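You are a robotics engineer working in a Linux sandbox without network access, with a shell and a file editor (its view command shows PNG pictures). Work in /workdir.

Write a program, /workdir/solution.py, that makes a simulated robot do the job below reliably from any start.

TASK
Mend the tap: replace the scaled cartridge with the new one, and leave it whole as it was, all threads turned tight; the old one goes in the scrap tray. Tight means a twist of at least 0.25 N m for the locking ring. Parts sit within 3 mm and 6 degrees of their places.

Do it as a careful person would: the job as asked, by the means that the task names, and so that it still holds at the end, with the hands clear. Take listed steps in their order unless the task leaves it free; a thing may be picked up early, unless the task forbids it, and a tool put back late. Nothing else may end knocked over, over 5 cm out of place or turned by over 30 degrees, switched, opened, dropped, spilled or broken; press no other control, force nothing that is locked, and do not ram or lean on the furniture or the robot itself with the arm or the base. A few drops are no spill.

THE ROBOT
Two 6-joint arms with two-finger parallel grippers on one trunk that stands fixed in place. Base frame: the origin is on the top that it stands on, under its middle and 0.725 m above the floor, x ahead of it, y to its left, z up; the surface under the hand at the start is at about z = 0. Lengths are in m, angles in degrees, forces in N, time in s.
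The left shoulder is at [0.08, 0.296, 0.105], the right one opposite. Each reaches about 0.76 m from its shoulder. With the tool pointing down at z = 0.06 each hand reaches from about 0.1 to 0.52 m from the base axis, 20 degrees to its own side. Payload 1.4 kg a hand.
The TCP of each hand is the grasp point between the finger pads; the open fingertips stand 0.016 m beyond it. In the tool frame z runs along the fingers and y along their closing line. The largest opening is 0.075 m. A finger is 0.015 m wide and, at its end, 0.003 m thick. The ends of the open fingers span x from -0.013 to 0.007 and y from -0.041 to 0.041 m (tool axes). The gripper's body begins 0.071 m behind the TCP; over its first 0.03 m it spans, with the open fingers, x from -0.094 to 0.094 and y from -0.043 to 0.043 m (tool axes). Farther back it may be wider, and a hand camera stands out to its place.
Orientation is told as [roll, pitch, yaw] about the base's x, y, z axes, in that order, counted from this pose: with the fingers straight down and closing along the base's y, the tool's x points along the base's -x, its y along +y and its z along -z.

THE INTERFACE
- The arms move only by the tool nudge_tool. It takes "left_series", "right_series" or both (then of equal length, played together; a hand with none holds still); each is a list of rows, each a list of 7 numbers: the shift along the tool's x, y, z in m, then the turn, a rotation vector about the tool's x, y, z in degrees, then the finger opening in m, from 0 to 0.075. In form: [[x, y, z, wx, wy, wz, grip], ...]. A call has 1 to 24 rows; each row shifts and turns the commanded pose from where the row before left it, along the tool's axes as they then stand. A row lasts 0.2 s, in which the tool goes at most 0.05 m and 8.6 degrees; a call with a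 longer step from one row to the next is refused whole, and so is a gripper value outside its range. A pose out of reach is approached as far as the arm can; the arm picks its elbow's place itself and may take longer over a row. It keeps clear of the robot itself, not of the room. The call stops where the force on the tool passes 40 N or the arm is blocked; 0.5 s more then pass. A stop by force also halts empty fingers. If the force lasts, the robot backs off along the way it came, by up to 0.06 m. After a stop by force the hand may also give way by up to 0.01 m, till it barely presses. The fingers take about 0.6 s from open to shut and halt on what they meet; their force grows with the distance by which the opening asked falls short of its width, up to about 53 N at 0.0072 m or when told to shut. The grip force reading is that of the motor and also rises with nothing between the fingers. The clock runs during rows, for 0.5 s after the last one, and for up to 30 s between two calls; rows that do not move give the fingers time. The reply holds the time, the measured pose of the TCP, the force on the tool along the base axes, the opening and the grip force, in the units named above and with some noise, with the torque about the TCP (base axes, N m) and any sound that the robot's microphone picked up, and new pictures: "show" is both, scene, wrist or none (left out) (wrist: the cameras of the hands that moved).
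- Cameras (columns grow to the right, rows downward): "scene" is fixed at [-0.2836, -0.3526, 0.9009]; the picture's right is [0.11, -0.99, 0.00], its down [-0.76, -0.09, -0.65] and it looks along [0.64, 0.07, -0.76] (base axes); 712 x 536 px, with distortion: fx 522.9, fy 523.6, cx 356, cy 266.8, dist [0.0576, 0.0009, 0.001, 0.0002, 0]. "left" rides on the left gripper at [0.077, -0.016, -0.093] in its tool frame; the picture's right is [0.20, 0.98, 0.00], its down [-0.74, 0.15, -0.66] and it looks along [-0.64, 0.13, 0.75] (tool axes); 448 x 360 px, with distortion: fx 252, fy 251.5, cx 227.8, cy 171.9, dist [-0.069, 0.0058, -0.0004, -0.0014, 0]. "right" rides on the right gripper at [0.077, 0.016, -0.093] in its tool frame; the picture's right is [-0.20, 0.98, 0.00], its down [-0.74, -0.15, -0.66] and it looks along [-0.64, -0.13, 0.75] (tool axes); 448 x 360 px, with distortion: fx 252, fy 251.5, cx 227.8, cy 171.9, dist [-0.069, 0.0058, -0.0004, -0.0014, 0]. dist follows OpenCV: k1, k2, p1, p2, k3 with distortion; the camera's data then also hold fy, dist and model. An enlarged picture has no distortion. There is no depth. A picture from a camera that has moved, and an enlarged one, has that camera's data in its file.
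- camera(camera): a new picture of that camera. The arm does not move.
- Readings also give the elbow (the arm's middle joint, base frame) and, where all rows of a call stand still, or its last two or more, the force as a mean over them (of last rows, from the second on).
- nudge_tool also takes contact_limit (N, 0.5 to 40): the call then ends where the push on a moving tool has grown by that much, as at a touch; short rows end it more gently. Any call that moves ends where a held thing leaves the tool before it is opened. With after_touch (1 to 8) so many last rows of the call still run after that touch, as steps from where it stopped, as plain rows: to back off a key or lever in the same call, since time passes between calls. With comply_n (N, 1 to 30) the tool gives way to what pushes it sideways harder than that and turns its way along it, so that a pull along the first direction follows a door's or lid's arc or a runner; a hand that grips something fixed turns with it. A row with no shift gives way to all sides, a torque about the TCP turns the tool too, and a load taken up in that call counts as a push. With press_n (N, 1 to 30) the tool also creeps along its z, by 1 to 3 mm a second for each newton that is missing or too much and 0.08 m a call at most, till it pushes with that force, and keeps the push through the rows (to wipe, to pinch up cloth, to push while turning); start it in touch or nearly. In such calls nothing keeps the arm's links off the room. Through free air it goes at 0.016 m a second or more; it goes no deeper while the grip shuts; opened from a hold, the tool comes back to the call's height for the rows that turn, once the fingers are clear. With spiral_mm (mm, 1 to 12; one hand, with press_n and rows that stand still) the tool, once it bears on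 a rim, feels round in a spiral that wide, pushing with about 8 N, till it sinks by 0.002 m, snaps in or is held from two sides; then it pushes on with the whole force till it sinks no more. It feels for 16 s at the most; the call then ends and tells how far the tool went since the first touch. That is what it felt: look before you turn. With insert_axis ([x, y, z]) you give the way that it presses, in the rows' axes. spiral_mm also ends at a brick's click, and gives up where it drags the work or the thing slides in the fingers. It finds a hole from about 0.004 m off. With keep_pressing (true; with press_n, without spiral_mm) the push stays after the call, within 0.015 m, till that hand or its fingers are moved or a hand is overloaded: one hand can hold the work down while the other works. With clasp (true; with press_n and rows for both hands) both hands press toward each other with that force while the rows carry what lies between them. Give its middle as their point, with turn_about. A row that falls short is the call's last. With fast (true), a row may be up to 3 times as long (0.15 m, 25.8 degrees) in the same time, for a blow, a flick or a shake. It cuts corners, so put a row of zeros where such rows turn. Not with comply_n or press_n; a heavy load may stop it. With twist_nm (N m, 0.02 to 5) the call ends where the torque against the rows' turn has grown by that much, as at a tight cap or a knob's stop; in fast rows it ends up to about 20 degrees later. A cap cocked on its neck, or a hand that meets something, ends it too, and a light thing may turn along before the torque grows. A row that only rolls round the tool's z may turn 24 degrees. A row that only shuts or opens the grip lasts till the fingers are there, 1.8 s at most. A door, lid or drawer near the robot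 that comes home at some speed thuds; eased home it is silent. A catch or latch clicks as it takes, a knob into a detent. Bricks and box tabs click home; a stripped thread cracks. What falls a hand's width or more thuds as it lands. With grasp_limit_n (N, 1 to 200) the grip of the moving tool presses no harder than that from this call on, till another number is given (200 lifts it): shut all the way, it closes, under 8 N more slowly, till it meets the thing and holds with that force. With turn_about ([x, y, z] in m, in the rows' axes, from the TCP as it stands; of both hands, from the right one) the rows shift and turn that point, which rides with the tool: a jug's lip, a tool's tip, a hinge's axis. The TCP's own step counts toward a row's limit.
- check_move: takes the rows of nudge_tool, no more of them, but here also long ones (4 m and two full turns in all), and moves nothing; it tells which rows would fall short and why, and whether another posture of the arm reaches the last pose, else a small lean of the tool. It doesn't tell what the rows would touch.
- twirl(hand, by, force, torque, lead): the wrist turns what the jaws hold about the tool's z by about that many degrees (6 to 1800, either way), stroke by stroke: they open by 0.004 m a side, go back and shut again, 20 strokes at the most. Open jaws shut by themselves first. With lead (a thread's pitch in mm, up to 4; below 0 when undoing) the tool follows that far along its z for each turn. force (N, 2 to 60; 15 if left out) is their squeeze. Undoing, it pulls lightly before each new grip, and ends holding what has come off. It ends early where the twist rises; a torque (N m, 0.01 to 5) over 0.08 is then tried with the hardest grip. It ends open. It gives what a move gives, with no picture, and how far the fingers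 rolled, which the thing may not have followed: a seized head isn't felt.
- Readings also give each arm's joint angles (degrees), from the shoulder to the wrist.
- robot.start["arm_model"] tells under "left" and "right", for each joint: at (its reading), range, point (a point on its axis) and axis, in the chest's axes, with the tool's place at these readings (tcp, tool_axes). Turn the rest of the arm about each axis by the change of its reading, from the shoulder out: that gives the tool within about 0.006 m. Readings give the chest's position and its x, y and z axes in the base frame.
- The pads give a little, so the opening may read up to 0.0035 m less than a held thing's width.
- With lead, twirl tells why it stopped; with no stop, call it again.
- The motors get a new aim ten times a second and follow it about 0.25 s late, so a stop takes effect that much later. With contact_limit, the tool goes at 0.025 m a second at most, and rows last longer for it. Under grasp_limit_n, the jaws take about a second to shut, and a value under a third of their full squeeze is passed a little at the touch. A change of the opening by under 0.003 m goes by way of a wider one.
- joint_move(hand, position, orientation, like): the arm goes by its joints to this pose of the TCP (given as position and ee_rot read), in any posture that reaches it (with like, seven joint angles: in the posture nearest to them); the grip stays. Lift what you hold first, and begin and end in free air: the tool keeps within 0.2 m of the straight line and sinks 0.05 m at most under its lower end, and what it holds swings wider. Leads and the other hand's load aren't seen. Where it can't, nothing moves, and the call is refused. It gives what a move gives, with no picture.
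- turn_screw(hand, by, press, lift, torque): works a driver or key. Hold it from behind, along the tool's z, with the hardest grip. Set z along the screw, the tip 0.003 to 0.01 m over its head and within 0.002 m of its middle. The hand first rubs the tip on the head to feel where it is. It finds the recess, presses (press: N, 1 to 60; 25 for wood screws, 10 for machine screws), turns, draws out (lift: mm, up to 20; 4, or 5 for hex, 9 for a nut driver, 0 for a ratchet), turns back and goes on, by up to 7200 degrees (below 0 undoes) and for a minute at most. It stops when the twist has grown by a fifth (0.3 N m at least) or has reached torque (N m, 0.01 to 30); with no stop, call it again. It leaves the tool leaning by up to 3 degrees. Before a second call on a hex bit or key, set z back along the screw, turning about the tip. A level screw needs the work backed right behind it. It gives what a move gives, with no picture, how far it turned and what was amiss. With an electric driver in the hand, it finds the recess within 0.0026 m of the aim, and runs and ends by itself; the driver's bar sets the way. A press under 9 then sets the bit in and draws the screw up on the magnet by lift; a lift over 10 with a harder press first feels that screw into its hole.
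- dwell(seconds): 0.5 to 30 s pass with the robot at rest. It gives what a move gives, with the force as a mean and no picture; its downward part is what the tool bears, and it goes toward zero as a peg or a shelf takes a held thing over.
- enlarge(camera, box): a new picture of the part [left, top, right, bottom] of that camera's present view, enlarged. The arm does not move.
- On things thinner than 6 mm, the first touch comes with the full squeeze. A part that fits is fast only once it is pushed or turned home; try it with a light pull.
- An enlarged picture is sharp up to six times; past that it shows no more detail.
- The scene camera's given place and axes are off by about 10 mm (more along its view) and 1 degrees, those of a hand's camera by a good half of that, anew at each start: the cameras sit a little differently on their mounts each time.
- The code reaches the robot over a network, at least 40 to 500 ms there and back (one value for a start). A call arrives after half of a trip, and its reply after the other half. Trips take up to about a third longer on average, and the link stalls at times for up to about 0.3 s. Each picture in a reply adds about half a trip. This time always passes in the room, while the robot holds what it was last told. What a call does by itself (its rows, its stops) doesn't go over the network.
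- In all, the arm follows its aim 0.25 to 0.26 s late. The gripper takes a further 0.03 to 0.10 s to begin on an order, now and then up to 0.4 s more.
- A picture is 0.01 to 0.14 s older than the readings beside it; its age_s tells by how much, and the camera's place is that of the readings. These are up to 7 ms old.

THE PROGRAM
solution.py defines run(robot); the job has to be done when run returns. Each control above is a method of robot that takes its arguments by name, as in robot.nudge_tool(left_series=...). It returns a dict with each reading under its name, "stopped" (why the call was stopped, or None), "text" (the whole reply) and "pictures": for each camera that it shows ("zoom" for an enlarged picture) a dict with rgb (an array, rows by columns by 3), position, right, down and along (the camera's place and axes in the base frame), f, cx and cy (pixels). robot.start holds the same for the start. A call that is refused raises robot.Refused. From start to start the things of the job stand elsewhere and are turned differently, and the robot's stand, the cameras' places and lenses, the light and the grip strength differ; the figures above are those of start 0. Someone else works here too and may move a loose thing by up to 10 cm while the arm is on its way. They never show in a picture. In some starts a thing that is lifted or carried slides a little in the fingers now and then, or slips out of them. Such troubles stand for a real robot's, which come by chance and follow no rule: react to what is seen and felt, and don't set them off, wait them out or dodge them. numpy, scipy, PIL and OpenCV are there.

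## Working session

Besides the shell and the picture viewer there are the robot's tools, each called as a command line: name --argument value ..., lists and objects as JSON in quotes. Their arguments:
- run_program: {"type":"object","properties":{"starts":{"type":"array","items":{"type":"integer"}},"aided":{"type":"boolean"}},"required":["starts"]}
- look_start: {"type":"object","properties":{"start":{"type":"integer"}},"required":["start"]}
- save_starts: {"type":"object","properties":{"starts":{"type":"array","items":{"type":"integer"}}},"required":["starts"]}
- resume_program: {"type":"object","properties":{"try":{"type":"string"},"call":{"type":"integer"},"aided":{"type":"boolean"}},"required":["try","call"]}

Start 0 reads:
time: 0.0
left_position: [0.2948, 0.2441, 0.1472]
left_ee_rot: [0.0, 1.4, -0.1]
left_wrist_force: [-0.5, 1.1, 0.5]
left_ft_torque: [-0.01, 0.01, -0.01]
left_opening: 0.0749
left_grasp_force: 0.1
left_joint angles: [11.2, 4.1, 0.0, 95.6, 81.7, 89.7, 11.2]
left_elbow: [0.0969, 0.2898, 0.369]
right_position: [0.3978, -0.2964, 0.122]
right_ee_rot: [0.3, 1.1, 0.1]
right_wrist_force: [0.1, -1.0, -0.2]
right_ft_torque: [-0.01, -0.04, -0.02]
right_opening: 0.0749
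right_grasp_force: 0.0
right_joint angles: [0.4, 25.8, 0.0, 73.7, 81.6, 89.7, 0.3]
right_elbow: [0.1917, -0.3007, 0.3429]
chest position: [0.0, 0.0001, 0.105]
chest axes: [[1.0, 0.0, 0.0], [0.0, 1.0, 0.0], [0.0, 0.0, 1.0]]
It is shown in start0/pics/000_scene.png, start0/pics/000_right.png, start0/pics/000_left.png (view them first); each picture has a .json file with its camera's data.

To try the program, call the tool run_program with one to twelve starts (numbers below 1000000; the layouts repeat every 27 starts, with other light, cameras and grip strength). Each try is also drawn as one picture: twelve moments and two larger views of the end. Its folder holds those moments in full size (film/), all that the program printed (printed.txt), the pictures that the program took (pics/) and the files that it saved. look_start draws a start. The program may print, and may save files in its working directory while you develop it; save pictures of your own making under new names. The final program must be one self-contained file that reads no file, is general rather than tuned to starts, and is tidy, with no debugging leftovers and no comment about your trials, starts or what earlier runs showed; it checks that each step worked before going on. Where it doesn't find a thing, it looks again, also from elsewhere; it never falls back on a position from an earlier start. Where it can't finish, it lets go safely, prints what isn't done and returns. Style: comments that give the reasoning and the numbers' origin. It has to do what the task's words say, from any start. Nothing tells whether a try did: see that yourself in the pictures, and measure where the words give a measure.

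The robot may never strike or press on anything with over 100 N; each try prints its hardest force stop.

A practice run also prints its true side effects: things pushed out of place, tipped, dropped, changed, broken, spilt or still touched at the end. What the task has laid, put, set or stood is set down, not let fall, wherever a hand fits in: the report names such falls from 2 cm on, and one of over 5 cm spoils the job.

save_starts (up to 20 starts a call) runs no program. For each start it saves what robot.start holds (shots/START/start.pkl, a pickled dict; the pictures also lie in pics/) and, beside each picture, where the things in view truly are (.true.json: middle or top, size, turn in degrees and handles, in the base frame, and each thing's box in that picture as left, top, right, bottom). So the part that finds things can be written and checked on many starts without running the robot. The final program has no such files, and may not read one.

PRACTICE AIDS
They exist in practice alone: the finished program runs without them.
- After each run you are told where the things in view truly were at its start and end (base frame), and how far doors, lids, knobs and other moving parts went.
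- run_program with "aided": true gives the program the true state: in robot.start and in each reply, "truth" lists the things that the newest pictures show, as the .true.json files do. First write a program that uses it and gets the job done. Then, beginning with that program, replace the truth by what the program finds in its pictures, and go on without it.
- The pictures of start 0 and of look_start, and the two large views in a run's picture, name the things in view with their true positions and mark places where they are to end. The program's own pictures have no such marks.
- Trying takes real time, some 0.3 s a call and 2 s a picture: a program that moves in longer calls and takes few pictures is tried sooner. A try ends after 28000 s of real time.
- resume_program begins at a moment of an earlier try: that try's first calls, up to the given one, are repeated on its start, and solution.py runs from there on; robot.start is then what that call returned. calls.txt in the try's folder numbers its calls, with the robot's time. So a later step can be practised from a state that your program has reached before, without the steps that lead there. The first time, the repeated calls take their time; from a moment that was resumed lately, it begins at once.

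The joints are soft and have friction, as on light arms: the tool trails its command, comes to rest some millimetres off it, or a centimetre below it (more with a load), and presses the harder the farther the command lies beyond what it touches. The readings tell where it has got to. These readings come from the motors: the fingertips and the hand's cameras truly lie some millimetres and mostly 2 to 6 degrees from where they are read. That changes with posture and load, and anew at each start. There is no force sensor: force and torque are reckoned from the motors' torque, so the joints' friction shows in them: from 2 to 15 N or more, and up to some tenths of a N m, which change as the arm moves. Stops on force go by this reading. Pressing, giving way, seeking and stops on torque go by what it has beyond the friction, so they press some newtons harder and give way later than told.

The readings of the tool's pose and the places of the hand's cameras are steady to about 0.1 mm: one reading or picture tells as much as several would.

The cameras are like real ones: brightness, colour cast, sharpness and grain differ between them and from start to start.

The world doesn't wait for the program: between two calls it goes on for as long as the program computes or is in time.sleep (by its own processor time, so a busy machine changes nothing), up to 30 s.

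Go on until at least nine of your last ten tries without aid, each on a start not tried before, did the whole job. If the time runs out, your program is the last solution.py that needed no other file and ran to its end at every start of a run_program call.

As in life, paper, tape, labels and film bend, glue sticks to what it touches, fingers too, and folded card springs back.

```bash
cd /workdir; ls -laR . | head -50; for f in start0/pics/*.json; do echo $f; cat $f; echo; done; nproc; free -g; python3 -c "import cv2, scipy, numpy; print(cv2.__version__, scipy.__version__, numpy.__version__)"
```

```text
.:
total 16
drwxr-xr-x  4 agent agent 4096 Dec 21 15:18 .
drwxr-xr-x 22 root  root  4096 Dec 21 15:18 ..
drwxr-xr-x  2 agent agent 4096 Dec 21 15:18 pics
drwxr-xr-x  3 agent agent 4096 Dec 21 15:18 start0

./pics:
total 8
drwxr-xr-x 2 agent agent 4096 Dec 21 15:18 .
drwxr-xr-x 4 agent agent 4096 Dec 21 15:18 ..

./start0:
total 12
drwxr-xr-x 3 agent agent 4096 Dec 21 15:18 .
drwxr-xr-x 4 agent agent 4096 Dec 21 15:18 ..
drwxr-xr-x 2 agent agent 4096 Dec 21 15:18 pics

./start0/pics:
total 860
drwxr-xr-x 2 agent agent   4096 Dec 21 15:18 .
drwxr-xr-x 3 agent agent   4096 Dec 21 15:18 ..
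-rw-r--r-- 1 agent agent    276 Jan  1  1970 000_left.json
-rw-r--r-- 1 agent agent 176096 Jan  1  1970 000_left.png
-rw-r--r-- 1 agent agent    280 Jan  1  1970 000_right.json
-rw-r--r-- 1 agent agent 176425 Jan  1  1970 000_right.png
-rw-r--r-- 1 agent agent    276 Jan  1  1970 000_scene.json
-rw-r--r-- 1 agent agent 500538 Jan  1  1970 000_scene.png
start0/pics/000_left.json
{"position": [0.2197, 0.2271, 0.2427], "right": [-0.202, 0.9794, 0.0045], "down": [0.7553, 0.1528, 0.6374], "along": [0.6236, 0.1321, -0.7705], "f": 252.0, "cx": 227.8, "cy": 171.9, "fy": 251.5, "dist": [-0.069, 0.0058, -0.0004, -0.0014, 0], "model": "radial", "age_s": 0.041}
start0/pics/000_right.json
{"position": [0.3222, -0.2799, 0.2175], "right": [0.2016, 0.9795, -0.0005], "down": [0.7519, -0.1544, 0.6409], "along": [0.6277, -0.1294, -0.7675], "f": 252.0, "cx": 227.8, "cy": 171.9, "fy": 251.5, "dist": [-0.069, 0.0058, -0.0004, -0.0014, 0], "model": "radial", "age_s": 0.042}
start0/pics/000_scene.json
{"position": [-0.2836, -0.3526, 0.9009], "right": [0.1147, -0.9934, 0.0], "down": [-0.7582, -0.0876, -0.6461], "along": [0.6419, 0.0741, -0.7632], "f": 522.9, "cx": 356.0, "cy": 266.8, "fy": 523.6, "dist": [0.0576, 0.0009, 0.001, 0.0002, 0], "model": "radial", "age_s": 0.089}
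2
               total        used        free      shared  buff/cache   available
Mem:               3           0           3           0           0           3
Swap:              0           0           0
4.12.0 1.16.1 2.3.5
```

View /workdir/start0/pics/000_scene.png

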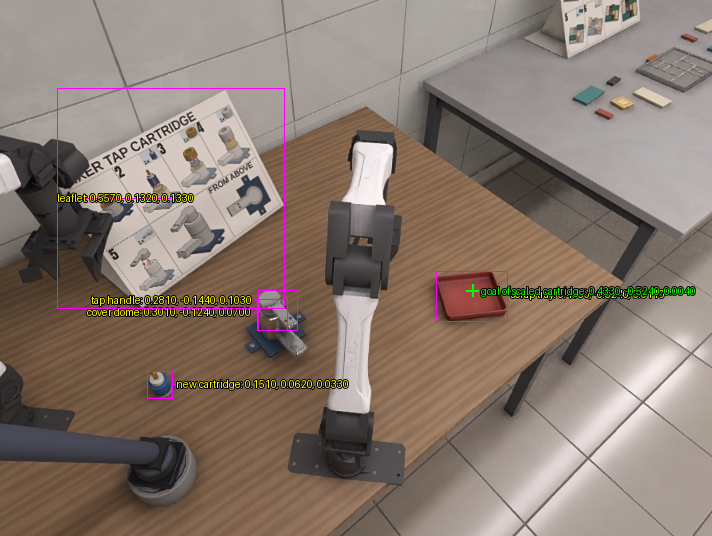

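View /workdir/start0/pics/000_right.png

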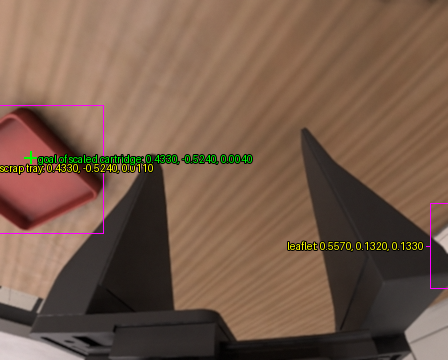

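View /workdir/start0/pics/000_left.png

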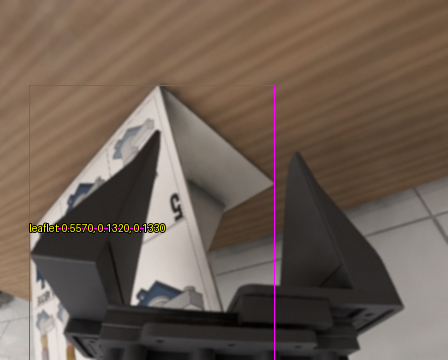

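save_starts --starts '[0,1,2,3,4,5,6,7,8,9,10,11,12,13,14,15,16,17,18,19]'

```text
shots/0: start.pkl, pics/000_scene.true.json, pics/000_right.true.json, pics/000_left.true.json
shots/1: start.pkl, pics/000_scene.true.json, pics/000_right.true.json, pics/000_left.true.json
shots/2: start.pkl, pics/000_scene.true.json, pics/000_right.true.json, pics/000_left.true.json
shots/3: start.pkl, pics/000_scene.true.json, pics/000_right.true.json, pics/000_left.true.json
shots/4: start.pkl, pics/000_scene.true.json, pics/000_right.true.json, pics/000_left.true.json
shots/5: start.pkl, pics/000_scene.true.json, pics/000_right.true.json, pics/000_left.true.json
shots/6: start.pkl, pics/000_scene.true.json, pics/000_right.true.json, pics/000_left.true.json
shots/7: start.pkl, pics/000_scene.true.json, pics/000_right.true.json, pics/000_left.true.json
shots/8: start.pkl, pics/000_scene.true.json, pics/000_right.true.json, pics/000_left.true.json
shots/9: start.pkl, pics/000_scene.true.json, pics/000_right.true.json, pics/000_left.true.json
shots/10: start.pkl, pics/000_scene.true.json, pics/000_right.true.json, pics/000_left.true.json
shots/11: start.pkl, pics/000_scene.true.json, pics/000_right.true.json, pics/000_left.true.json
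shots/12: start.pkl, pics/000_scene.true.json, pics/000_right.true.json, pics/000_left.true.json
shots/13: start.pkl, pics/000_scene.true.json, pics/000_right.true.json, pics/000_left.true.json
shots/14: start.pkl, pics/000_scene.true.json, pics/000_right.true.json, pics/000_left.true.json
shots/15: start.pkl, pics/000_scene.true.json, pics/000_right.true.json, pics/000_left.true.json
shots/16: start.pkl, pics/000_scene.true.json, pics/000_right.true.json, pics/000_left.true.json
shots/17: start.pkl, pics/000_scene.true.json, pics/000_right.true.json, pics/000_left.true.json
shots/18: start.pkl, pics/000_scene.true.json, pics/000_right.true.json, pics/000_left.true.json
shots/19: start.pkl, pics/000_scene.true.json, pics/000_right.true.json, pics/000_left.true.json
```

save_starts --starts '[20,21,22,23,24,25,26]'

```text
shots/20: start.pkl, pics/000_scene.true.json, pics/000_right.true.json, pics/000_left.true.json
shots/21: start.pkl, pics/000_scene.true.json, pics/000_right.true.json, pics/000_left.true.json
shots/22: start.pkl, pics/000_scene.true.json, pics/000_right.true.json, pics/000_left.true.json
shots/23: start.pkl, pics/000_scene.true.json, pics/000_right.true.json, pics/000_left.true.json
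shots/24: start.pkl, pics/000_scene.true.json, pics/000_right.true.json, pics/000_left.true.json
shots/25: start.pkl, pics/000_scene.true.json, pics/000_right.true.json, pics/000_left.true.json
shots/26: start.pkl, pics/000_scene.true.json, pics/000_right.true.json, pics/000_left.true.json
```

```bash
cd /workdir; ls -R shots/0; cat shots/0/pics/000_scene.true.json; echo; python3 -c "
import pickle
s=pickle.load(open('shots/0/start.pkl','rb'))
for k,v in s.items():
    if k=='pictures':
        for c,p in v.items(): print(c,{a:(b if a!='rgb' else b.shape) for a,b in p.items()})
    else: print(k,repr(v))
"
python3 - <<'E'
import json
for i in range(27):
    t=json.load(open(f'/workdir/shots/{i}/pics/000_scene.true.json'))
    print(i, json.dumps(t)[:1200])
E
```

```text
shots/0:
pics
start.pkl

shots/0/pics:
000_left.json
000_left.png
000_left.true.json
000_right.json
000_right.png
000_right.true.json
000_scene.json
000_scene.png
000_scene.true.json
{"time_s": 0.0, "things": [{"name": "new cartridge", "centre": [0.151, 0.062, 0.033], "size": [0.035, 0.035, 0.066], "yaw": -75.0, "tilt": 0, "foot_top_z": [0.0, 0.066], "box": [147, 371, 172, 398]}, {"name": "cover dome", "centre": [0.301, -0.124, 0.07], "size": [0.057, 0.057, 0.036], "yaw": -45.0, "tilt": 0, "foot_top_z": [0.052, 0.088], "box": [257, 299, 287, 330]}, {"name": "tap handle", "centre": [0.281, -0.144, 0.103], "size": [0.044, 0.1, 0.026], "yaw": -45.0, "tilt": 0, "foot_top_z": [0.089, 0.116], "box": [258, 290, 297, 330]}, {"name": "scrap tray", "top": [0.433, -0.524, 0.004], "size": [0.124, 0.104], "yaw": -76.0}, {"name": "scrap tray", "centre": [0.433, -0.524, 0.011], "size": [0.13, 0.11, 0.022], "yaw": -76.0, "tilt": 0, "foot_top_z": [0.0, 0.022], "box": [436, 271, 507, 321]}, {"name": "leaflet", "centre":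 [0.557, 0.132, 0.133], "size": [0.42, 0.193, 0.265], "yaw": -34.0, "tilt": 0, "foot_top_z": [0.0, 0.265], "box": [57, 88, 284, 308]}]}
stopped None
text 'time: 0.0\nleft_position: [0.2948, 0.2441, 0.1472]\nleft_ee_rot: [0.0, 1.4, -0.1]\nleft_wrist_force: [-0.5, 1.1, 0.5]\nleft_ft_torque: [-0.01, 0.01, -0.01]\nleft_opening: 0.0749\nleft_grasp_force: 0.1\nleft_joint angles: [11.2, 4.1, 0.0, 95.6, 81.7, 89.7, 11.2]\nleft_elbow: [0.0969, 0.2898, 0.369]\nright_position: [0.3978, -0.2964, 0.122]\nright_ee_rot: [0.3, 1.1, 0.1]\nright_wrist_force: [0.1, -1.0, -0.2]\nright_ft_torque: [-0.01, -0.04, -0.02]\nright_opening: 0.0749\nright_grasp_force: 0.0\nright_joint angles: [0.4, 25.8, 0.0, 73.7, 81.6, 89.7, 0.3]\nright_elbow: [0.1917, -0.3007, 0.3429]\nchest position: [0.0, 0.0001, 0.105]\nchest axes: [[1.0, 0.0, 0.0], [0.0, 1.0, 0.0], [0.0, 0.0, 1.0]]'
time 0.0
left_position [0.2948, 0.2441, 0.1472]
left_ee_rot [0.0, 1.4, -0.1]
left_wrist_force [-0.5, 1.1, 0.5]
left_ft_torque [-0.01, 0.01, -0.01]
left_opening 0.0749
left_grasp_force 0.1
left_joint angles [11.2, 4.1, 0.0, 95.6, 81.7, 89.7, 11.2]
left_elbow [0.0969, 0.2898, 0.369]
right_position [0.3978, -0.2964, 0.122]
right_ee_rot [0.3, 1.1, 0.1]
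right_wrist_force [0.1, -1.0, -0.2]
right_ft_torque [-0.01, -0.04, -0.02]
right_opening 0.0749
right_grasp_force 0.0
right_joint angles [0.4, 25.8, 0.0, 73.7, 81.6, 89.7, 0.3]
right_elbow [0.1917, -0.3007, 0.3429]
chest position [0.0, 0.0001, 0.105]
chest axes [[1.0, 0.0, 0.0], [0.0, 1.0, 0.0], [0.0, 0.0, 1.0]]
scene {'position': array([-0.2836, -0.3526,  0.9009]), 'right': array([ 0.1147, -0.9934,  0.    ]), 'down': array([-0.7582, -0.0876, -0.6461]), 'along': array([ 0.6419,  0.0741, -0.7632]), 'f': 522.9, 'cx': 356.0, 'cy': 266.8, 'fy': 523.6, 'dist': array([0.0576, 0.0009, 0.001 , 0.0002, 0.    ]), 'model': 'radial', 'age_s': 0.089, 'rgb': (536, 712, 3)}
right {'position': array([ 0.3222, -0.2799,  0.2175]), 'right': array([ 2.016e-01,  9.795e-01, -5.000e-04]), 'down': array([ 0.7519, -0.1544,  0.6409]), 'along': array([ 0.6277, -0.1294, -0.7675]), 'f': 252.0, 'cx': 227.8, 'cy': 171.9, 'fy': 251.5, 'dist': array([-0.069 ,  0.0058, -0.0004, -0.0014,  0.    ]), 'model': 'radial', 'age_s': 0.042, 'rgb': (360, 448, 3)}
left {'position': array([0.2197, 0.2271, 0.2427]), 'right': array([-0.202 ,  0.9794,  0.0045]), 'down': array([0.7553, 0.1528, 0.6374]), 'along': array([ 0.6236,  0.1321, -0.7705]), 'f': 252.0, 'cx': 227.8, 'cy': 171.9, 'fy': 251.5, 'dist': array([-0.069 ,  0.0058, -0.0004, -0.0014,  0.    ]), 'model': 'radial', 'age_s': 0.041, 'rgb': (360, 448, 3)}
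arm_model {'left': {'at': [11.22, 4.08, 0.0, 95.61, 81.73, 89.73, 11.16], 'range': [[-148.0, 173.0], [-88.0, 118.0], [0.0, 0.0], [2.0, 175.0], [-88.0, 88.0], [2.0, 178.0], [-118.0, 118.0]], 'point': [[0.06, 0.3, -0.0409], [0.0796, 0.2961, 0.0], [0.0796, 0.2961, 0.0], [0.098, 0.2924, 0.2634], [0.3448, 0.2435, 0.2813], [0.3818, 0.2361, 0.2063], [0.3422, 0.2438, 0.172]], 'axis': [[0.0, 0.0, -1.0], [0.1946, 0.9809, 0.0], [0.0, 0.0, 0.0], [0.1946, 0.9809, 0.0], [0.1946, 0.9809, 0.0], [0.9806, -0.1946, -0.0247], [0.0251, -0.0002, 0.9997]], 'slides': [False, False, False, False, False, False, False], 'tcp': [0.2949, 0.2439, 0.0422], 'tool_axes': [[-0.9997, 0.0011, 0.0251], [0.0011, 1.0, 0.0002], [-0.0251, 0.0002, -0.9997]]}, 'right': {'at': [0.42, 25.8, 0.0, 73.71, 81.62, 89.74, 0.33], 'range': [[-148.0, 173.0], [-88.0, 118.0], [0.0, 0.0], [2.0, 175.0], [-88.0, 88.0], [2.0, 178.0], [-118.0, 118.0]], 'point': [[0.06, -0.3, -0.0409], [0.08, -0.2998, 0.0], [0.08, -0.2998, 0.0], [0.1949, -0.299, 0.2377], [0.4465, -0.2971, 0.2564], [0.4845, -0.2969, 0.1816], [0.4443, -0.297, 0.1471]], 'axis': [[0.0, 0.0, 1.0], [-0.0074, 1.0, 0.0], [0.0, 0.0, 0.0], [-0.0074, 1.0, 0.0], [-0.0074, 1.0, 0.0], [-0.9998, -0.0074, 0.0199], [-0.0199, 0.0044, -0.9998]], 'slides': [False, False, False, False, False, False, False], 'tcp': [0.3977, -0.2965, 0.017], 'tool_axes': [[-0.9998, -0.0016, 0.0199], [-0.0015, 1.0, 0.0045], [-0.0199, 0.0044, -0.9998]]}}
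0 {"time_s": 0.0, "things": [{"name": "new cartridge", "centre": [0.151, 0.062, 0.033], "size": [0.035, 0.035, 0.066], "yaw": -75.0, "tilt": 0, "foot_top_z": [0.0, 0.066], "box": [147, 371, 172, 398]}, {"name": "cover dome", "centre": [0.301, -0.124, 0.07], "size": [0.057, 0.057, 0.036], "yaw": -45.0, "tilt": 0, "foot_top_z": [0.052, 0.088], "box": [257, 299, 287, 330]}, {"name": "tap handle", "centre": [0.281, -0.144, 0.103], "size": [0.044, 0.1, 0.026], "yaw": -45.0, "tilt": 0, "foot_top_z": [0.089, 0.116], "box": [258, 290, 297, 330]}, {"name": "scrap tray", "top": [0.433, -0.524, 0.004], "size": [0.124, 0.104], "yaw": -76.0}, {"name": "scrap tray", "centre": [0.433, -0.524, 0.011], "size": [0.13, 0.11, 0.022], "yaw": -76.0, "tilt": 0, "foot_top_z": [0.0, 0.022], "box": [436, 271, 507, 321]}, {"name": "leaflet", "centre": [0.557, 0.132, 0.133], "size": [0.42, 0.193, 0.265], "yaw": -34.0, "tilt": 0, "foot_top_z": [0.0, 0.265], "box": [57, 88, 284, 308]}]}
1 {"time_s": 0.0, "things": [{"name": "new cartridge", "centre": [0.366, -0.091, 0.033], "size": [0.035, 0.035, 0.066], "yaw": 138.0, "tilt": 0, "foot_top_z": [0.0, 0.066], "box": [259, 304, 276, 332]}, {"name": "cover dome", "centre": [0.265, -0.159, 0.07], "size": [0.057, 0.057, 0.036], "yaw": -45.0, "tilt": 0, "foot_top_z": [0.052, 0.088], "box": [281, 329, 311, 356]}, {"name": "tap handle", "centre": [0.245, -0.179, 0.103], "size": [0.044, 0.1, 0.026], "yaw": -45.0, "tilt": 0, "foot_top_z": [0.089, 0.116], "box": [283, 315, 328, 348]}, {"name": "scrap tray", "top": [0.46, -0.586, 0.004], "size": [0.124, 0.104], "yaw": -23.0}, {"name": "scrap tray", "centre": [0.46, -0.586, 0.011], "size": [0.13, 0.11, 0.022], "yaw": -23.0, "tilt": 0, "foot_top_z": [0.0, 0.022], "box": [455, 262, 510, 312]}, {"name": "leaflet", "centre":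 [0.584, 0.014, 0.133], "size": [0.42, 0.193, 0.265], "yaw": -41.0, "tilt": 0, "foot_top_z": [0.0, 0.265], "box": [109, 127, 316, 331]}]}
2 {"time_s": 0.0, "things": [{"name": "new cartridge", "centre": [0.382, 0.277, 0.033], "size": [0.035, 0.035, 0.066], "yaw": -86.0, "tilt": 0, "foot_top_z": [0.0, 0.066], "box": [189, 312, 202, 332]}, {"name": "cover dome", "centre": [0.275, -0.15, 0.07], "size": [0.057, 0.057, 0.036], "yaw": -90.0, "tilt": 0, "foot_top_z": [0.052, 0.088], "box": [315, 272, 333, 288]}, {"name": "tap handle", "centre": [0.247, -0.15, 0.103], "size": [0.044, 0.1, 0.026], "yaw": -90.0, "tilt": 0, "foot_top_z": [0.089, 0.116], "box": [318, 264, 341, 280]}, {"name": "scrap tray", "top": [0.076, -0.554, 0.004], "size": [0.124, 0.104], "yaw": -135.0}, {"name": "leaflet", "centre": [0.654, -0.263, 0.133], "size": [0.42, 0.193, 0.265], "yaw": -80.0, "tilt": 0, "foot_top_z": [0.0, 0.265], "box": [228, 156, 340, 272]}, {"name": "scrap tray", "centre": [0.076, -0.554, 0.011], "size": [0.13, 0.11, 0.022], "yaw": -135.0, "tilt": 0, "foot_top_z": [0.0, 0.022], "box": [432, 265, 470, 288]}]}
3 {"time_s": 0.0, "things": [{"name": "new cartridge", "centre": [0.15, -0.194, 0.033], "size": [0.035, 0.035, 0.066], "yaw": -129.0, "tilt": 0, "foot_top_z": [0.0, 0.066], "box": [322, 186, 339, 216]}, {"name": "cover dome", "centre": [0.075, -0.1, 0.07], "size": [0.057, 0.057, 0.036], "yaw": 90.0, "tilt": 0, "foot_top_z": [0.052, 0.088], "box": [358, 208, 389, 237]}, {"name": "tap handle", "centre": [0.103, -0.1, 0.103], "size": [0.044, 0.1, 0.026], "yaw": 90.0, "tilt": 0, "foot_top_z": [0.089, 0.116], "box": [331, 193, 386, 220]}, {"name": "scrap tray", "top": [0.274, 0.252, 0.004], "size": [0.124, 0.104], "yaw": 93.0}, {"name": "scrap tray", "centre": [0.274, 0.252, 0.011], "size":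 [0.13, 0.11, 0.022], "yaw": 93.0, "tilt": 0, "foot_top_z": [0.0, 0.022], "box": [232, 379, 309, 471]}]}
4 {"time_s": 0.0, "things": [{"name": "new cartridge", "centre": [0.103, -0.064, 0.033], "size": [0.035, 0.035, 0.066], "yaw": 162.0, "tilt": 0, "foot_top_z": [0.0, 0.066], "box": [291, 408, 318, 451]}, {"name": "cover dome", "centre": [0.371, -0.194, 0.07], "size": [0.057, 0.057, 0.036], "yaw": -45.0, "tilt": 0, "foot_top_z": [0.052, 0.088], "box": [362, 269, 396, 300]}, {"name": "tap handle", "centre": [0.351, -0.214, 0.103], "size": [0.044, 0.1, 0.026], "yaw": -45.0, "tilt": 0, "foot_top_z": [0.089, 0.116], "box": [366, 253, 420, 284]}, {"name": "scrap tray", "top": [0.553, -0.442, 0.004], "size": [0.124, 0.104], "yaw": -63.0}, {"name": "scrap tray", "centre": [0.553, -0.442, 0.011], "size": [0.13, 0.11, 0.022], "yaw": -63.0, "tilt": 0, "foot_top_z": [0.0, 0.022], "box": [460, 241, 469, 263]}, {"name": "leaflet", "centre": [0.614, 0.06, 0.133], "size": [0.42, 0.193, 0.265], "yaw": -49.0, "tilt": 0, "foot_top_z": [0.0, 0.265], "box": [130, 89, 349, 304]}]}
5 {"time_s": 0.0, "things": [{"name": "new cartridge", "centre": [0.125, -0.036, 0.033], "size": [0.035, 0.035, 0.066], "yaw": 24.0, "tilt": 0, "foot_top_z": [0.0, 0.066], "box": [289, 370, 302, 405]}, {"name": "cover dome", "centre": [0.301, -0.124, 0.07], "size": [0.057, 0.057, 0.036], "yaw": -45.0, "tilt": 0, "foot_top_z": [0.052, 0.088], "box": [300, 288, 330, 315]}, {"name": "tap handle", "centre": [0.281, -0.144, 0.103], "size": [0.044, 0.1, 0.026], "yaw": -45.0, "tilt": 0, "foot_top_z": [0.089, 0.116], "box": [303, 274, 351, 297]}, {"name": "scrap tray", "top": [0.387, -0.565, 0.004], "size": [0.124, 0.104], "yaw": -48.0}, {"name": "scrap tray", "centre": [0.387, -0.565, 0.011], "size": [0.13, 0.11, 0.022],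 "yaw": -48.0, "tilt": 0, "foot_top_z": [0.0, 0.022], "box": [456, 241, 518, 286]}, {"name": "leaflet", "centre": [0.552, 0.031, 0.133], "size": [0.42, 0.193, 0.265], "yaw": -49.0, "tilt": 0, "foot_top_z": [0.0, 0.265], "box": [104, 141, 313, 336]}]}
6 {"time_s": 0.0, "things": [{"name": "cover dome", "centre": [0.275, -0.05, 0.07], "size": [0.057, 0.057, 0.036], "yaw": -90.0, "tilt": 0, "foot_top_z": [0.052, 0.088], "box": [268, 295, 311, 332]}, {"name": "tap handle", "centre": [0.247, -0.05, 0.103], "size": [0.044, 0.1, 0.026], "yaw": -90.0, "tilt": 0, "foot_top_z": [0.089, 0.116], "box": [272, 276, 340, 316]}, {"name": "scrap tray", "top": [0.219, -0.418, 0.004], "size": [0.124, 0.104], "yaw": -95.0}, {"name": "scrap tray", "centre": [0.219, -0.418, 0.011], "size": [0.13, 0.11, 0.022], "yaw": -95.0, "tilt": 0, "foot_top_z": [0.0, 0.022], "box": [389, 168, 458, 237]}, {"name": "leaflet", "centre": [0.637, -0.059, 0.133], "size": [0.42, 0.193, 0.265], "yaw": -79.0, "tilt": 0, "foot_top_z": [0.0, 0.265], "box": [-4, 33, 221, 315]}]}
7 {"time_s": 0.0, "things": [{"name": "new cartridge", "centre": [0.355, 0.06, 0.033], "size": [0.035, 0.035, 0.066], "yaw": -76.0, "tilt": 0, "foot_top_z": [0.0, 0.066], "box": [199, 296, 221, 317]}, {"name": "cover dome", "centre": [0.371, -0.194, 0.07], "size": [0.057, 0.057, 0.036], "yaw": -45.0, "tilt": 0, "foot_top_z": [0.052, 0.088], "box": [321, 289, 351, 320]}, {"name": "tap handle", "centre": [0.351, -0.214, 0.103], "size": [0.044, 0.1, 0.026], "yaw": -45.0, "tilt": 0, "foot_top_z": [0.089, 0.116], "box": [324, 287, 355, 328]}, {"name": "scrap tray", "top": [0.525, -0.513, 0.004], "size": [0.124, 0.104], "yaw": -35.0}, {"name": "scrap tray", "centre": [0.525, -0.513, 0.011], "size": [0.13, 0.11, 0.022], "yaw": -35.0, "tilt": 0, "foot_top_z":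 [0.0, 0.022], "box": [457, 214, 535, 290]}, {"name": "leaflet", "centre": [0.699, -0.034, 0.133], "size": [0.42, 0.193, 0.265], "yaw": -52.0, "tilt": 0, "foot_top_z": [0.0, 0.265], "box": [137, 12, 383, 244]}]}
8 {"time_s": 0.0, "things": [{"name": "new cartridge", "centre": [0.178, -0.032, 0.033], "size": [0.035, 0.035, 0.066], "yaw": 139.0, "tilt": 0, "foot_top_z": [0.0, 0.066], "box": [277, 363, 299, 398]}, {"name": "cover dome", "centre": [0.301, -0.124, 0.07], "size": [0.057, 0.057, 0.036], "yaw": -45.0, "tilt": 0, "foot_top_z": [0.052, 0.088], "box": [315, 299, 346, 327]}, {"name": "tap handle", "centre": [0.281, -0.144, 0.103], "size": [0.044, 0.1, 0.026], "yaw": -45.0, "tilt": 0, "foot_top_z": [0.089, 0.116], "box": [319, 284, 367, 313]}, {"name": "scrap tray", "top": [0.473, -0.542, 0.004], "size": [0.124, 0.104], "yaw": -96.0}, {"name": "scrap tray", "centre": [0.473, -0.542, 0.011], "size": [0.13, 0.11, 0.022], "yaw": -96.0, "tilt": 0, "foot_top_z": [0.0, 0.022], "box": [478, 240, 540, 277]}, {"name": "leaflet", "centre": [0.567, 0.166, 0.133], "size": [0.42, 0.193, 0.265], "yaw": -51.0, "tilt": 0, "foot_top_z": [0.0, 0.265], "box": [81, 123, 290, 337]}]}
9 {"time_s": 0.0, "things": [{"name": "new cartridge", "centre": [0.267, -0.116, 0.033], "size": [0.035, 0.035, 0.066], "yaw": -36.0, "tilt": 0, "foot_top_z": [0.0, 0.066], "box": [324, 400, 350, 448]}, {"name": "cover dome", "centre": [0.336, -0.23, 0.07], "size": [0.057, 0.057, 0.036], "yaw": -45.0, "tilt": 0, "foot_top_z": [0.052, 0.088], "box": [347, 327, 387, 363]}, {"name": "tap handle", "centre": [0.316, -0.25, 0.103], "size": [0.044, 0.1, 0.026], "yaw": -45.0, "tilt": 0, "foot_top_z": [0.089, 0.116], "box": [352, 308, 422, 339]}, {"name": "scrap tray", "top": [0.456, -0.585, 0.004], "size": [0.124, 0.104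], "yaw": -92.0}, {"name": "scrap tray", "centre": [0.456, -0.585, 0.011], "size": [0.13, 0.11, 0.022], "yaw": -92.0, "tilt": 0, "foot_top_z": [0.0, 0.022], "box": [431, 248, 508, 290]}, {"name": "leaflet", "centre": [0.626, -0.086, 0.133], "size": [0.42, 0.193, 0.265], "yaw": -59.0, "tilt": 0, "foot_top_z": [0.0, 0.265], "box": [30, 130, 288, 429]}]}
10 {"time_s": 0.0, "things": [{"name": "new cartridge", "centre": [0.148, 0.094, 0.033], "size": [0.035, 0.035, 0.066], "yaw": -110.0, "tilt": 0, "foot_top_z": [0.0, 0.066], "box": [284, 287, 303, 317]}, {"name": "cover dome", "centre": [0.275, 0.15, 0.07], "size": [0.057, 0.057, 0.036], "yaw": -90.0, "tilt": 0, "foot_top_z": [0.052, 0.088], "box": [307, 227, 336, 255]}, {"name": "tap handle", "centre": [0.247, 0.15, 0.103], "size": [0.044, 0.1, 0.026], "yaw": -90.0, "tilt": 0, "foot_top_z": [0.089, 0.116], "box": [288, 215, 332, 246]}, {"name": "scrap tray", "top": [0.229, -0.287, 0.004], "size": [0.124, 0.104], "yaw": -64.0}, {"name": "scrap tray", "centre": [0.229, -0.287, 0.011], "size": [0.13, 0.11, 0.022], "yaw": -64.0, "tilt": 0, "foot_top_z": [0.0, 0.022], "box": [460, 376, 517, 445]}, {"name": "leaflet", "centre": [0.614, 0.039, 0.133], "size": [0.42, 0.193, 0.265], "yaw": -100.0, "tilt": 0, "foot_top_z": [0.0, 0.265], "box": [378, 53, 588, 283]}]}
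< truncated 360 characters >362, 234]}, {"name": "tap handle", "centre": [0.153, -0.15, 0.103], "size": [0.044, 0.1, 0.026], "yaw": 90.0, "tilt": 0, "foot_top_z": [0.089, 0.116], "box": [322, 204, 358, 226]}, {"name": "scrap tray", "top": [0.308, 0.235, 0.004], "size": [0.124, 0.104], "yaw": 117.0}, {"name": "scrap tray", "centre": [0.308, 0.235, 0.011], "size": [0.13, 0.11, 0.022], "yaw": 117.0, "tilt": 0, "foot_top_z": [0.0, 0.022], "box": [341, 353, 403, 411]}]}
12 {"time_s": 0.0, "things": [{"name": "new cartridge", "centre": [0.137, 0.023, 0.033], "size": [0.035, 0.035, 0.066], "yaw": -75.0, "tilt": 0, "foot_top_z": [0.0, 0.066], "box": [338, 452, 364, 487]}, {"name": "cover dome", "centre": [0.124, 0.159, 0.07], "size": [0.057, 0.057, 0.036], "yaw": 45.0, "tilt": 0, "foot_top_z": [0.052, 0.088], "box": [263, 372, 307, 408]}, {"name": "tap handle", "centre": [0.144, 0.139, 0.103], "size": [0.044, 0.1, 0.026], "yaw": 45.0, "tilt": 0, "foot_top_z": [0.089, 0.116], "box": [267, 354, 341, 391]}, {"name": "scrap tray", "top": [0.561, 0.315, 0.004], "size": [0.124, 0.104], "yaw": 72.0}, {"name": "scrap tray", "centre": [0.561, 0.315, 0.011], "size": [0.13, 0.11, 0.022], "yaw": 72.0, "tilt": 0, "foot_top_z": [0.0, 0.022], "box": [404, 181, 484, 248]}]}
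13 {"time_s": 0.0, "things": [{"name": "new cartridge", "centre": [0.085, -0.085, 0.033], "size": [0.035, 0.035, 0.066], "yaw": -166.0, "tilt": 0, "foot_top_z": [0.0, 0.066], "box": [253, 359, 274, 391]}, {"name": "cover dome", "centre": [0.301, -0.124, 0.07], "size": [0.057, 0.057, 0.036], "yaw": -45.0, "tilt": 0, "foot_top_z": [0.052, 0.088], "box": [273, 266, 303, 292]}, {"name": "tap handle", "centre": [0.281, -0.144, 0.103], "size": [0.044, 0.1, 0.026], "yaw": -45.0, "tilt": 0, "foot_top_z": [0.089, 0.116], "box": [276, 252, 317, 283]}, {"name": "scrap tray", "top": [0.458, -0.574, 0.004], "size": [0.124, 0.104], "yaw": -29.0}, {"name": "leaflet", "centre": [0.513, 0.096, 0.133], "size": [0.42, 0.193, 0.265], "yaw": -38.0, "tilt": 0, "foot_top_z": [0.0, 0.265], "box": [73, 86, 289, 300]}, {"name": "scrap tray", "centre": [0.458, -0.574, 0.011], "size": [0.13, 0.11, 0.022], "yaw": -29.0, "tilt": 0, "foot_top_z": [0.0, 0.022], "box": [460, 216, 524, 268]}]}
14 {"time_s": 0.0, "things": [{"name": "new cartridge", "centre": [0.214, 0.045, 0.033], "size": [0.035, 0.035, 0.066], "yaw": -168.0, "tilt": 0, "foot_top_z": [0.0, 0.066], "box": [252, 348, 266, 381]}, {"name": "cover dome", "centre": [0.265, -0.088, 0.07], "size": [0.057, 0.057, 0.036], "yaw": -45.0, "tilt": 0, "foot_top_z": [0.052, 0.088], "box": [311, 319, 341, 346]}, {"name": "tap handle", "centre": [0.245, -0.108, 0.103], "size": [0.044, 0.1, 0.026], "yaw": -45.0, "tilt": 0, "foot_top_z": [0.089, 0.116], "box": [314, 304, 359, 333]}, {"name": "scrap tray", "top": [0.483, -0.479, 0.004], "size": [0.124, 0.104], "yaw": -83.0}, {"name": "scrap tray", "centre": [0.483, -0.479, 0.011], "size": [0.13, 0.11, 0.022], "yaw": -83.0, "tilt": 0, "foot_top_z": [0.0, 0.022], "box": [475, 270, 529, 306]}, {"name": "leaflet",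 "centre": [0.477, 0.116, 0.133], "size": [0.42, 0.193, 0.265], "yaw": -48.0, "tilt": 0, "foot_top_z": [0.0, 0.265], "box": [111, 160, 334, 361]}]}
15 {"time_s": 0.0, "things": [{"name": "new cartridge", "centre": [0.105, -0.055, 0.033], "size": [0.035, 0.035, 0.066], "yaw": -169.0, "tilt": 0, "foot_top_z": [0.0, 0.066], "box": [136, 389, 159, 419]}, {"name": "cover dome", "centre": [0.301, -0.194, 0.07], "size": [0.057, 0.057, 0.036], "yaw": -45.0, "tilt": 0, "foot_top_z": [0.052, 0.088], "box": [208, 287, 239, 316]}, {"name": "tap handle", "centre": [0.281, -0.214, 0.103], "size": [0.044, 0.1, 0.026], "yaw": -45.0, "tilt": 0, "foot_top_z": [0.089, 0.116], "box": [209, 277, 251, 309]}, {"name": "scrap tray", "top": [0.466, -0.649, 0.004], "size": [0.124, 0.104], "yaw": -59.0}, {"name": "leaflet", "centre": [0.571, -0.065, 0.133], "size": [0.42, 0.193, 0.265], "yaw": -36.0, "tilt": 0, "foot_top_z": [0.0, 0.265], "box": [48, 81, 247, 311]}, {"name": "scrap tray", "centre": [0.466, -0.649, 0.011], "size": [0.13, 0.11, 0.022], "yaw": -59.0, "tilt": 0, "foot_top_z": [0.0, 0.022], "box": [394, 219, 467, 274]}]}
16 {"time_s": 0.0, "things": [{"name": "new cartridge", "centre": [0.092, 0.04, 0.033], "size": [0.035, 0.035, 0.066], "yaw": 117.0, "tilt": 0, "foot_top_z": [0.0, 0.066], "box": [325, 182, 335, 200]}, {"name": "cover dome", "centre": [0.23, -0.194, 0.07], "size": [0.057, 0.057, 0.036], "yaw": -45.0, "tilt": 0, "foot_top_z": [0.052, 0.088], "box": [356, 245, 378, 267]}, {"name": "tap handle", "centre": [0.21, -0.214, 0.103], "size": [0.044, 0.1, 0.026], "yaw": -45.0, "tilt": 0, "foot_top_z": [0.089, 0.116], "box": [339, 236, 376, 260]}, {"name": "scrap tray", "top": [0.372, -0.45, 0.004], "size": [0.124, 0.104], "yaw": -74.0}, {"name": "scrap tray", "centre": [0.372, -0.45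, 0.011], "size": [0.13, 0.11, 0.022], "yaw": -74.0, "tilt": 0, "foot_top_z": [0.0, 0.022], "box": [383, 333, 437, 387]}, {"name": "leaflet", "centre": [0.372, 0.071, 0.133], "size": [0.42, 0.193, 0.265], "yaw": -42.0, "tilt": 0, "foot_top_z": [0.0, 0.265], "box": [362, 81, 517, 247]}]}
17 {"time_s": 0.0, "things": [{"name": "new cartridge", "centre": [0.191, -0.017, 0.033], "size": [0.035, 0.035, 0.066], "yaw": -34.0, "tilt": 0, "foot_top_z": [0.0, 0.066], "box": [309, 229, 325, 254]}, {"name": "cover dome", "centre": [0.275, -0.05, 0.07], "size": [0.057, 0.057, 0.036], "yaw": -90.0, "tilt": 0, "foot_top_z": [0.052, 0.088], "box": [342, 206, 369, 232]}, {"name": "tap handle", "centre": [0.247, -0.05, 0.103], "size": [0.044, 0.1, 0.026], "yaw": -90.0, "tilt": 0, "foot_top_z": [0.089, 0.116], "box": [325, 195, 366, 229]}, {"name": "scrap tray", "top": [0.153, -0.484, 0.004], "size": [0.124, 0.104], "yaw": -119.0}, {"name": "leaflet", "centre": [0.552, 0.015, 0.133], "size": [0.42, 0.193, 0.265], "yaw": -103.0, "tilt": 0, "foot_top_z": [0.0, 0.265], "box": [340, -1, 520, 219]}, {"name": "scrap tray", "centre": [0.153, -0.484, 0.011], "size": [0.13, 0.11, 0.022], "yaw": -119.0, "tilt": 0, "foot_top_z": [0.0, 0.022], "box": [433, 368, 516, 452]}]}
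18 {"time_s": 0.0, "things": [{"name": "new cartridge", "centre": [0.362, 0.307, 0.033], "size": [0.035, 0.035, 0.066], "yaw": 7.0, "tilt": 0, "foot_top_z": [0.0, 0.066], "box": [296, 178, 308, 199]}, {"name": "cover dome", "centre": [0.275, -0.05, 0.07], "size": [0.057, 0.057, 0.036], "yaw": -90.0, "tilt": 0, "foot_top_z": [0.052, 0.088], "box": [351, 247, 373, 268]}, {"name": "tap handle", "centre": [0.247, -0.05, 0.103], "size": [0.044, 0.1, 0.026], "yaw": -90.0, "tilt": 0, "foot_top_z": [0.089, 0.116], "box": [336, 237, 370, 260]}, {"name": "scrap tray", "top": [0.215, -0.495, 0.004], "size": [0.124, 0.104], "yaw": -123.0}, {"name": "scrap tray", "centre": [0.215, -0.495, 0.011], "size": [0.13, 0.11, 0.022], "yaw": -123.0, "tilt": 0, "foot_top_z": [0.0, 0.022], "box": [444, 359, 506, 417]}, {"name": "leaflet", "centre": [0.59, 0.041, 0.133], "size": [0.42, 0.193, 0.265], "yaw": -91.0, "tilt": 0, "foot_top_z": [0.0, 0.265], "box": [349, 89, 502, 257]}]}
19 {"time_s": 0.0, "things": [{"name": "new cartridge", "centre": [0.149, 0.017, 0.033], "size": [0.035, 0.035, 0.066], "yaw": -60.0, "tilt": 0, "foot_top_z": [0.0, 0.066], "box": [189, 378, 213, 403]}, {"name": "cover dome", "centre": [0.301, -0.124, 0.07], "size": [0.057, 0.057, 0.036], "yaw": -45.0, "tilt": 0, "foot_top_z": [0.052, 0.088], "box": [264, 299, 293, 328]}, {"name": "tap handle", "centre": [0.281, -0.144, 0.103], "size": [0.044, 0.1, 0.026], "yaw": -45.0, "tilt": 0, "foot_top_z": [0.089, 0.116], "box": [265, 291, 305, 330]}, {"name": "scrap tray", "top": [0.421, -0.56, 0.004], "size": [0.124, 0.104], "yaw": -42.0}, {"name": "scrap tray", "centre": [0.421, -0.56, 0.011], "size": [0.13, 0.11, 0.022], "yaw": -42.0, "tilt": 0, "foot_top_z": [0.0, 0.022], "box": [447, 251, 520, 316]}, {"name": "leaflet", "centre":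 [0.621, 0.017, 0.133], "size": [0.42, 0.193, 0.265], "yaw": -35.0, "tilt": 0, "foot_top_z": [0.0, 0.265], "box": [117, 67, 325, 288]}]}
20 {"time_s": 0.0, "things": [{"name": "new cartridge", "centre": [0.363, -0.13, 0.033], "size": [0.035, 0.035, 0.066], "yaw": -149.0, "tilt": 0, "foot_top_z": [0.0, 0.066], "box": [309, 309, 323, 334]}, {"name": "cover dome", "centre": [0.225, -0.2, 0.07], "size": [0.057, 0.057, 0.036], "yaw": -90.0, "tilt": 0, "foot_top_z": [0.052, 0.088], "box": [359, 309, 381, 328]}, {"name": "tap handle", "centre": [0.197, -0.2, 0.103], "size": [0.044, 0.1, 0.026], "yaw": -90.0, "tilt": 0, "foot_top_z": [0.089, 0.116], "box": [362, 298, 395, 315]}, {"name": "scrap tray", "top": [0.092, -0.515, 0.004], "size": [0.124, 0.104], "yaw": -87.0}, {"name": "leaflet", "centre": [0.539, -0.13, 0.133], "size": [0.42, 0.193, 0.265], "yaw": -92.0, "tilt": 0, "foot_top_z": [0.0, 0.265], "box": [191, 202, 349, 344]}, {"name": "scrap tray", "centre": [0.092, -0.515, 0.011], "size": [0.13, 0.11, 0.022], "yaw": -87.0, "tilt": 0, "foot_top_z": [0.0, 0.022], "box": [455, 292, 506, 327]}]}
21 {"time_s": 0.0, "things": [{"name": "new cartridge", "centre": [0.083, -0.108, 0.033], "size": [0.035, 0.035, 0.066], "yaw": 66.0, "tilt": 0, "foot_top_z": [0.0, 0.066], "box": [297, 339, 312, 364]}, {"name": "cover dome", "centre": [0.23, -0.124, 0.07], "size": [0.057, 0.057, 0.036], "yaw": -45.0, "tilt": 0, "foot_top_z": [0.052, 0.088], "box": [290, 292, 313, 312]}, {"name": "tap handle", "centre": [0.21, -0.144, 0.103], "size": [0.044, 0.1, 0.026], "yaw": -45.0, "tilt": 0, "foot_top_z": [0.089, 0.116], "box": [292, 281, 327, 301]}, {"name": "scrap tray", "top": [0.282, -0.492, 0.004], "size": [0.124, 0.104], "yaw": -22.0}, {"name": "scrap tray", "centre": [0.282, -0.492, 0.011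], "size": [0.13, 0.11, 0.022], "yaw": -22.0, "tilt": 0, "foot_top_z": [0.0, 0.022], "box": [409, 269, 453, 307]}, {"name": "leaflet", "centre": [0.505, 0.116, 0.133], "size": [0.42, 0.193, 0.265], "yaw": -39.0, "tilt": 0, "foot_top_z": [0.0, 0.265], "box": [123, 157, 275, 322]}]}
22 {"time_s": 0.0, "things": [{"name": "new cartridge", "centre": [0.221, -0.098, 0.033], "size": [0.035, 0.035, 0.066], "yaw": 18.0, "tilt": 0, "foot_top_z": [0.0, 0.066], "box": [348, 434, 375, 482]}, {"name": "cover dome", "centre": [0.371, -0.194, 0.07], "size": [0.057, 0.057, 0.036], "yaw": -45.0, "tilt": 0, "foot_top_z": [0.052, 0.088], "box": [325, 326, 364, 362]}, {"name": "tap handle", "centre": [0.351, -0.214, 0.103], "size": [0.044, 0.1, 0.026], "yaw": -45.0, "tilt": 0, "foot_top_z": [0.089, 0.116], "box": [329, 307, 399, 339]}, {"name": "leaflet", "centre": [0.525, 0.092, 0.133], "size": [0.42, 0.193, 0.265], "yaw": -63.0, "tilt": 0, "foot_top_z": [0.0, 0.265], "box": [-5, 172, 254, 541]}, {"name": "scrap tray", "centre": [0.595, -0.596, 0.011], "size": [0.13, 0.11, 0.022], "yaw": -46.0, "tilt": 0, "foot_top_z": [0.0, 0.022], "box": [439, 201, 456, 240]}]}
23 {"time_s": 0.0, "things": [{"name": "new cartridge", "centre": [0.131, 0.118, 0.033], "size": [0.035, 0.035, 0.066], "yaw": 161.0, "tilt": 0, "foot_top_z": [0.0, 0.066], "box": [170, 420, 199, 456]}, {"name": "cover dome", "centre": [0.265, -0.159, 0.07], "size": [0.057, 0.057, 0.036], "yaw": -45.0, "tilt": 0, "foot_top_z": [0.052, 0.088], "box": [288, 276, 323, 307]}, {"name": "tap handle", "centre": [0.245, -0.179, 0.103], "size": [0.044, 0.1, 0.026], "yaw": -45.0, "tilt": 0, "foot_top_z": [0.089, 0.116], "box": [291, 260, 332, 288]}, {"name": "scrap tray", "top": [0.275, -0.548, 0.004], "size": [0.124, 0.104], "yaw": -69.0},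 {"name": "scrap tray", "centre": [0.275, -0.548, 0.011], "size": [0.13, 0.11, 0.022], "yaw": -69.0, "tilt": 0, "foot_top_z": [0.0, 0.022], "box": [442, 201, 513, 261]}, {"name": "leaflet", "centre": [0.522, 0.06, 0.133], "size": [0.42, 0.193, 0.265], "yaw": -65.0, "tilt": 0, "foot_top_z": [0.0, 0.265], "box": [-5, 88, 253, 370]}]}
24 {"time_s": 0.0, "things": [{"name": "new cartridge", "centre": [0.238, 0.249, 0.033], "size": [0.035, 0.035, 0.066], "yaw": -137.0, "tilt": 0, "foot_top_z": [0.0, 0.066], "box": [72, 414, 107, 456]}, {"name": "cover dome", "centre": [0.275, -0.05, 0.07], "size": [0.057, 0.057, 0.036], "yaw": -90.0, "tilt": 0, "foot_top_z": [0.052, 0.088], "box": [236, 276, 274, 312]}, {"name": "tap handle", "centre": [0.247, -0.05, 0.103], "size": [0.044, 0.1, 0.026], "yaw": -90.0, "tilt": 0, "foot_top_z": [0.089, 0.116], "box": [238, 261, 288, 304]}, {"name": "leaflet", "centre": [0.621, -0.159, 0.133], "size": [0.42, 0.193, 0.265], "yaw": -72.0, "tilt": 0, "foot_top_z": [0.0, 0.265], "box": [58, 23, 296, 277]}, {"name": "scrap tray", "centre": [0.196, -0.443, 0.011], "size": [0.13, 0.11, 0.022], "yaw": -65.0, "tilt": 0, "foot_top_z": [0.0, 0.022], "box": [420, 219, 497, 252]}]}
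25 {"time_s": 0.0, "things": [{"name": "new cartridge", "centre": [0.187, 0.115, 0.033], "size": [0.035, 0.035, 0.066], "yaw": 177.0, "tilt": 0, "foot_top_z": [0.0, 0.066], "box": [115, 378, 145, 422]}, {"name": "cover dome", "centre": [0.23, -0.053, 0.07], "size": [0.057, 0.057, 0.036], "yaw": -45.0, "tilt": 0, "foot_top_z": [0.052, 0.088], "box": [222, 328, 262, 362]}, {"name": "tap handle", "centre": [0.21, -0.073, 0.103], "size": [0.044, 0.1, 0.026], "yaw": -45.0, "tilt": 0, "foot_top_z": [0.089, 0.116], "box": [224, 308, 286, 341]}, {"name": "scrap tray", "top": [0.351, -0.461, 0.004], "size": [0.124, 0.104], "yaw": -49.0}, {"name": "scrap tray", "centre": [0.351, -0.461, 0.011], "size": [0.13, 0.11, 0.022], "yaw": -49.0, "tilt": 0, "foot_top_z": [0.0, 0.022], "box": [443, 261, 502, 320]}, {"name": "leaflet", "centre": [0.459, 0.105, 0.133], "size": [0.42, 0.193, 0.265], "yaw": -40.0, "tilt": 0, "foot_top_z": [0.0, 0.265], "box": [-4, 133, 252, 397]}]}
26 {"time_s": 0.0, "things": [{"name": "new cartridge", "centre": [0.213, -0.01, 0.033], "size": [0.035, 0.035, 0.066], "yaw": -130.0, "tilt": 0, "foot_top_z": [0.0, 0.066], "box": [278, 407, 306, 452]}, {"name": "cover dome", "centre": [0.371, -0.194, 0.07], "size": [0.057, 0.057, 0.036], "yaw": -45.0, "tilt": 0, "foot_top_z": [0.052, 0.088], "box": [340, 292, 375, 324]}, {"name": "tap handle", "centre": [0.351, -0.214, 0.103], "size": [0.044, 0.1, 0.026], "yaw": -45.0, "tilt": 0, "foot_top_z": [0.089, 0.116], "box": [344, 276, 405, 303]}, {"name": "leaflet", "centre": [0.592, 0.052, 0.133], "size": [0.42, 0.193, 0.265], "yaw": -58.0, "tilt": 0, "foot_top_z": [0.0, 0.265], "box": [44, 128, 292, 402]}, {"name": "scrap tray", "centre": [0.496, -0.534, 0.011], "size": [0.13, 0.11, 0.022], "yaw": -54.0, "tilt": 0, "foot_top_z":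 [0.0, 0.022], "box": [439, 228, 475, 264]}]}
```

```bash
cd /workdir; python3 - <<'E'
import cv2, numpy as np
ims=[cv2.imread(f'shots/{i}/pics/000_scene.png') for i in range(27)]
for k in range(3):
    rows=[np.hstack(ims[k*9+r*3:k*9+r*3+3]) for r in range(3)]
    cv2.imwrite(f'pics/sheet{k}.png',np.vstack(rows))
E
```

```text
(no output)
```

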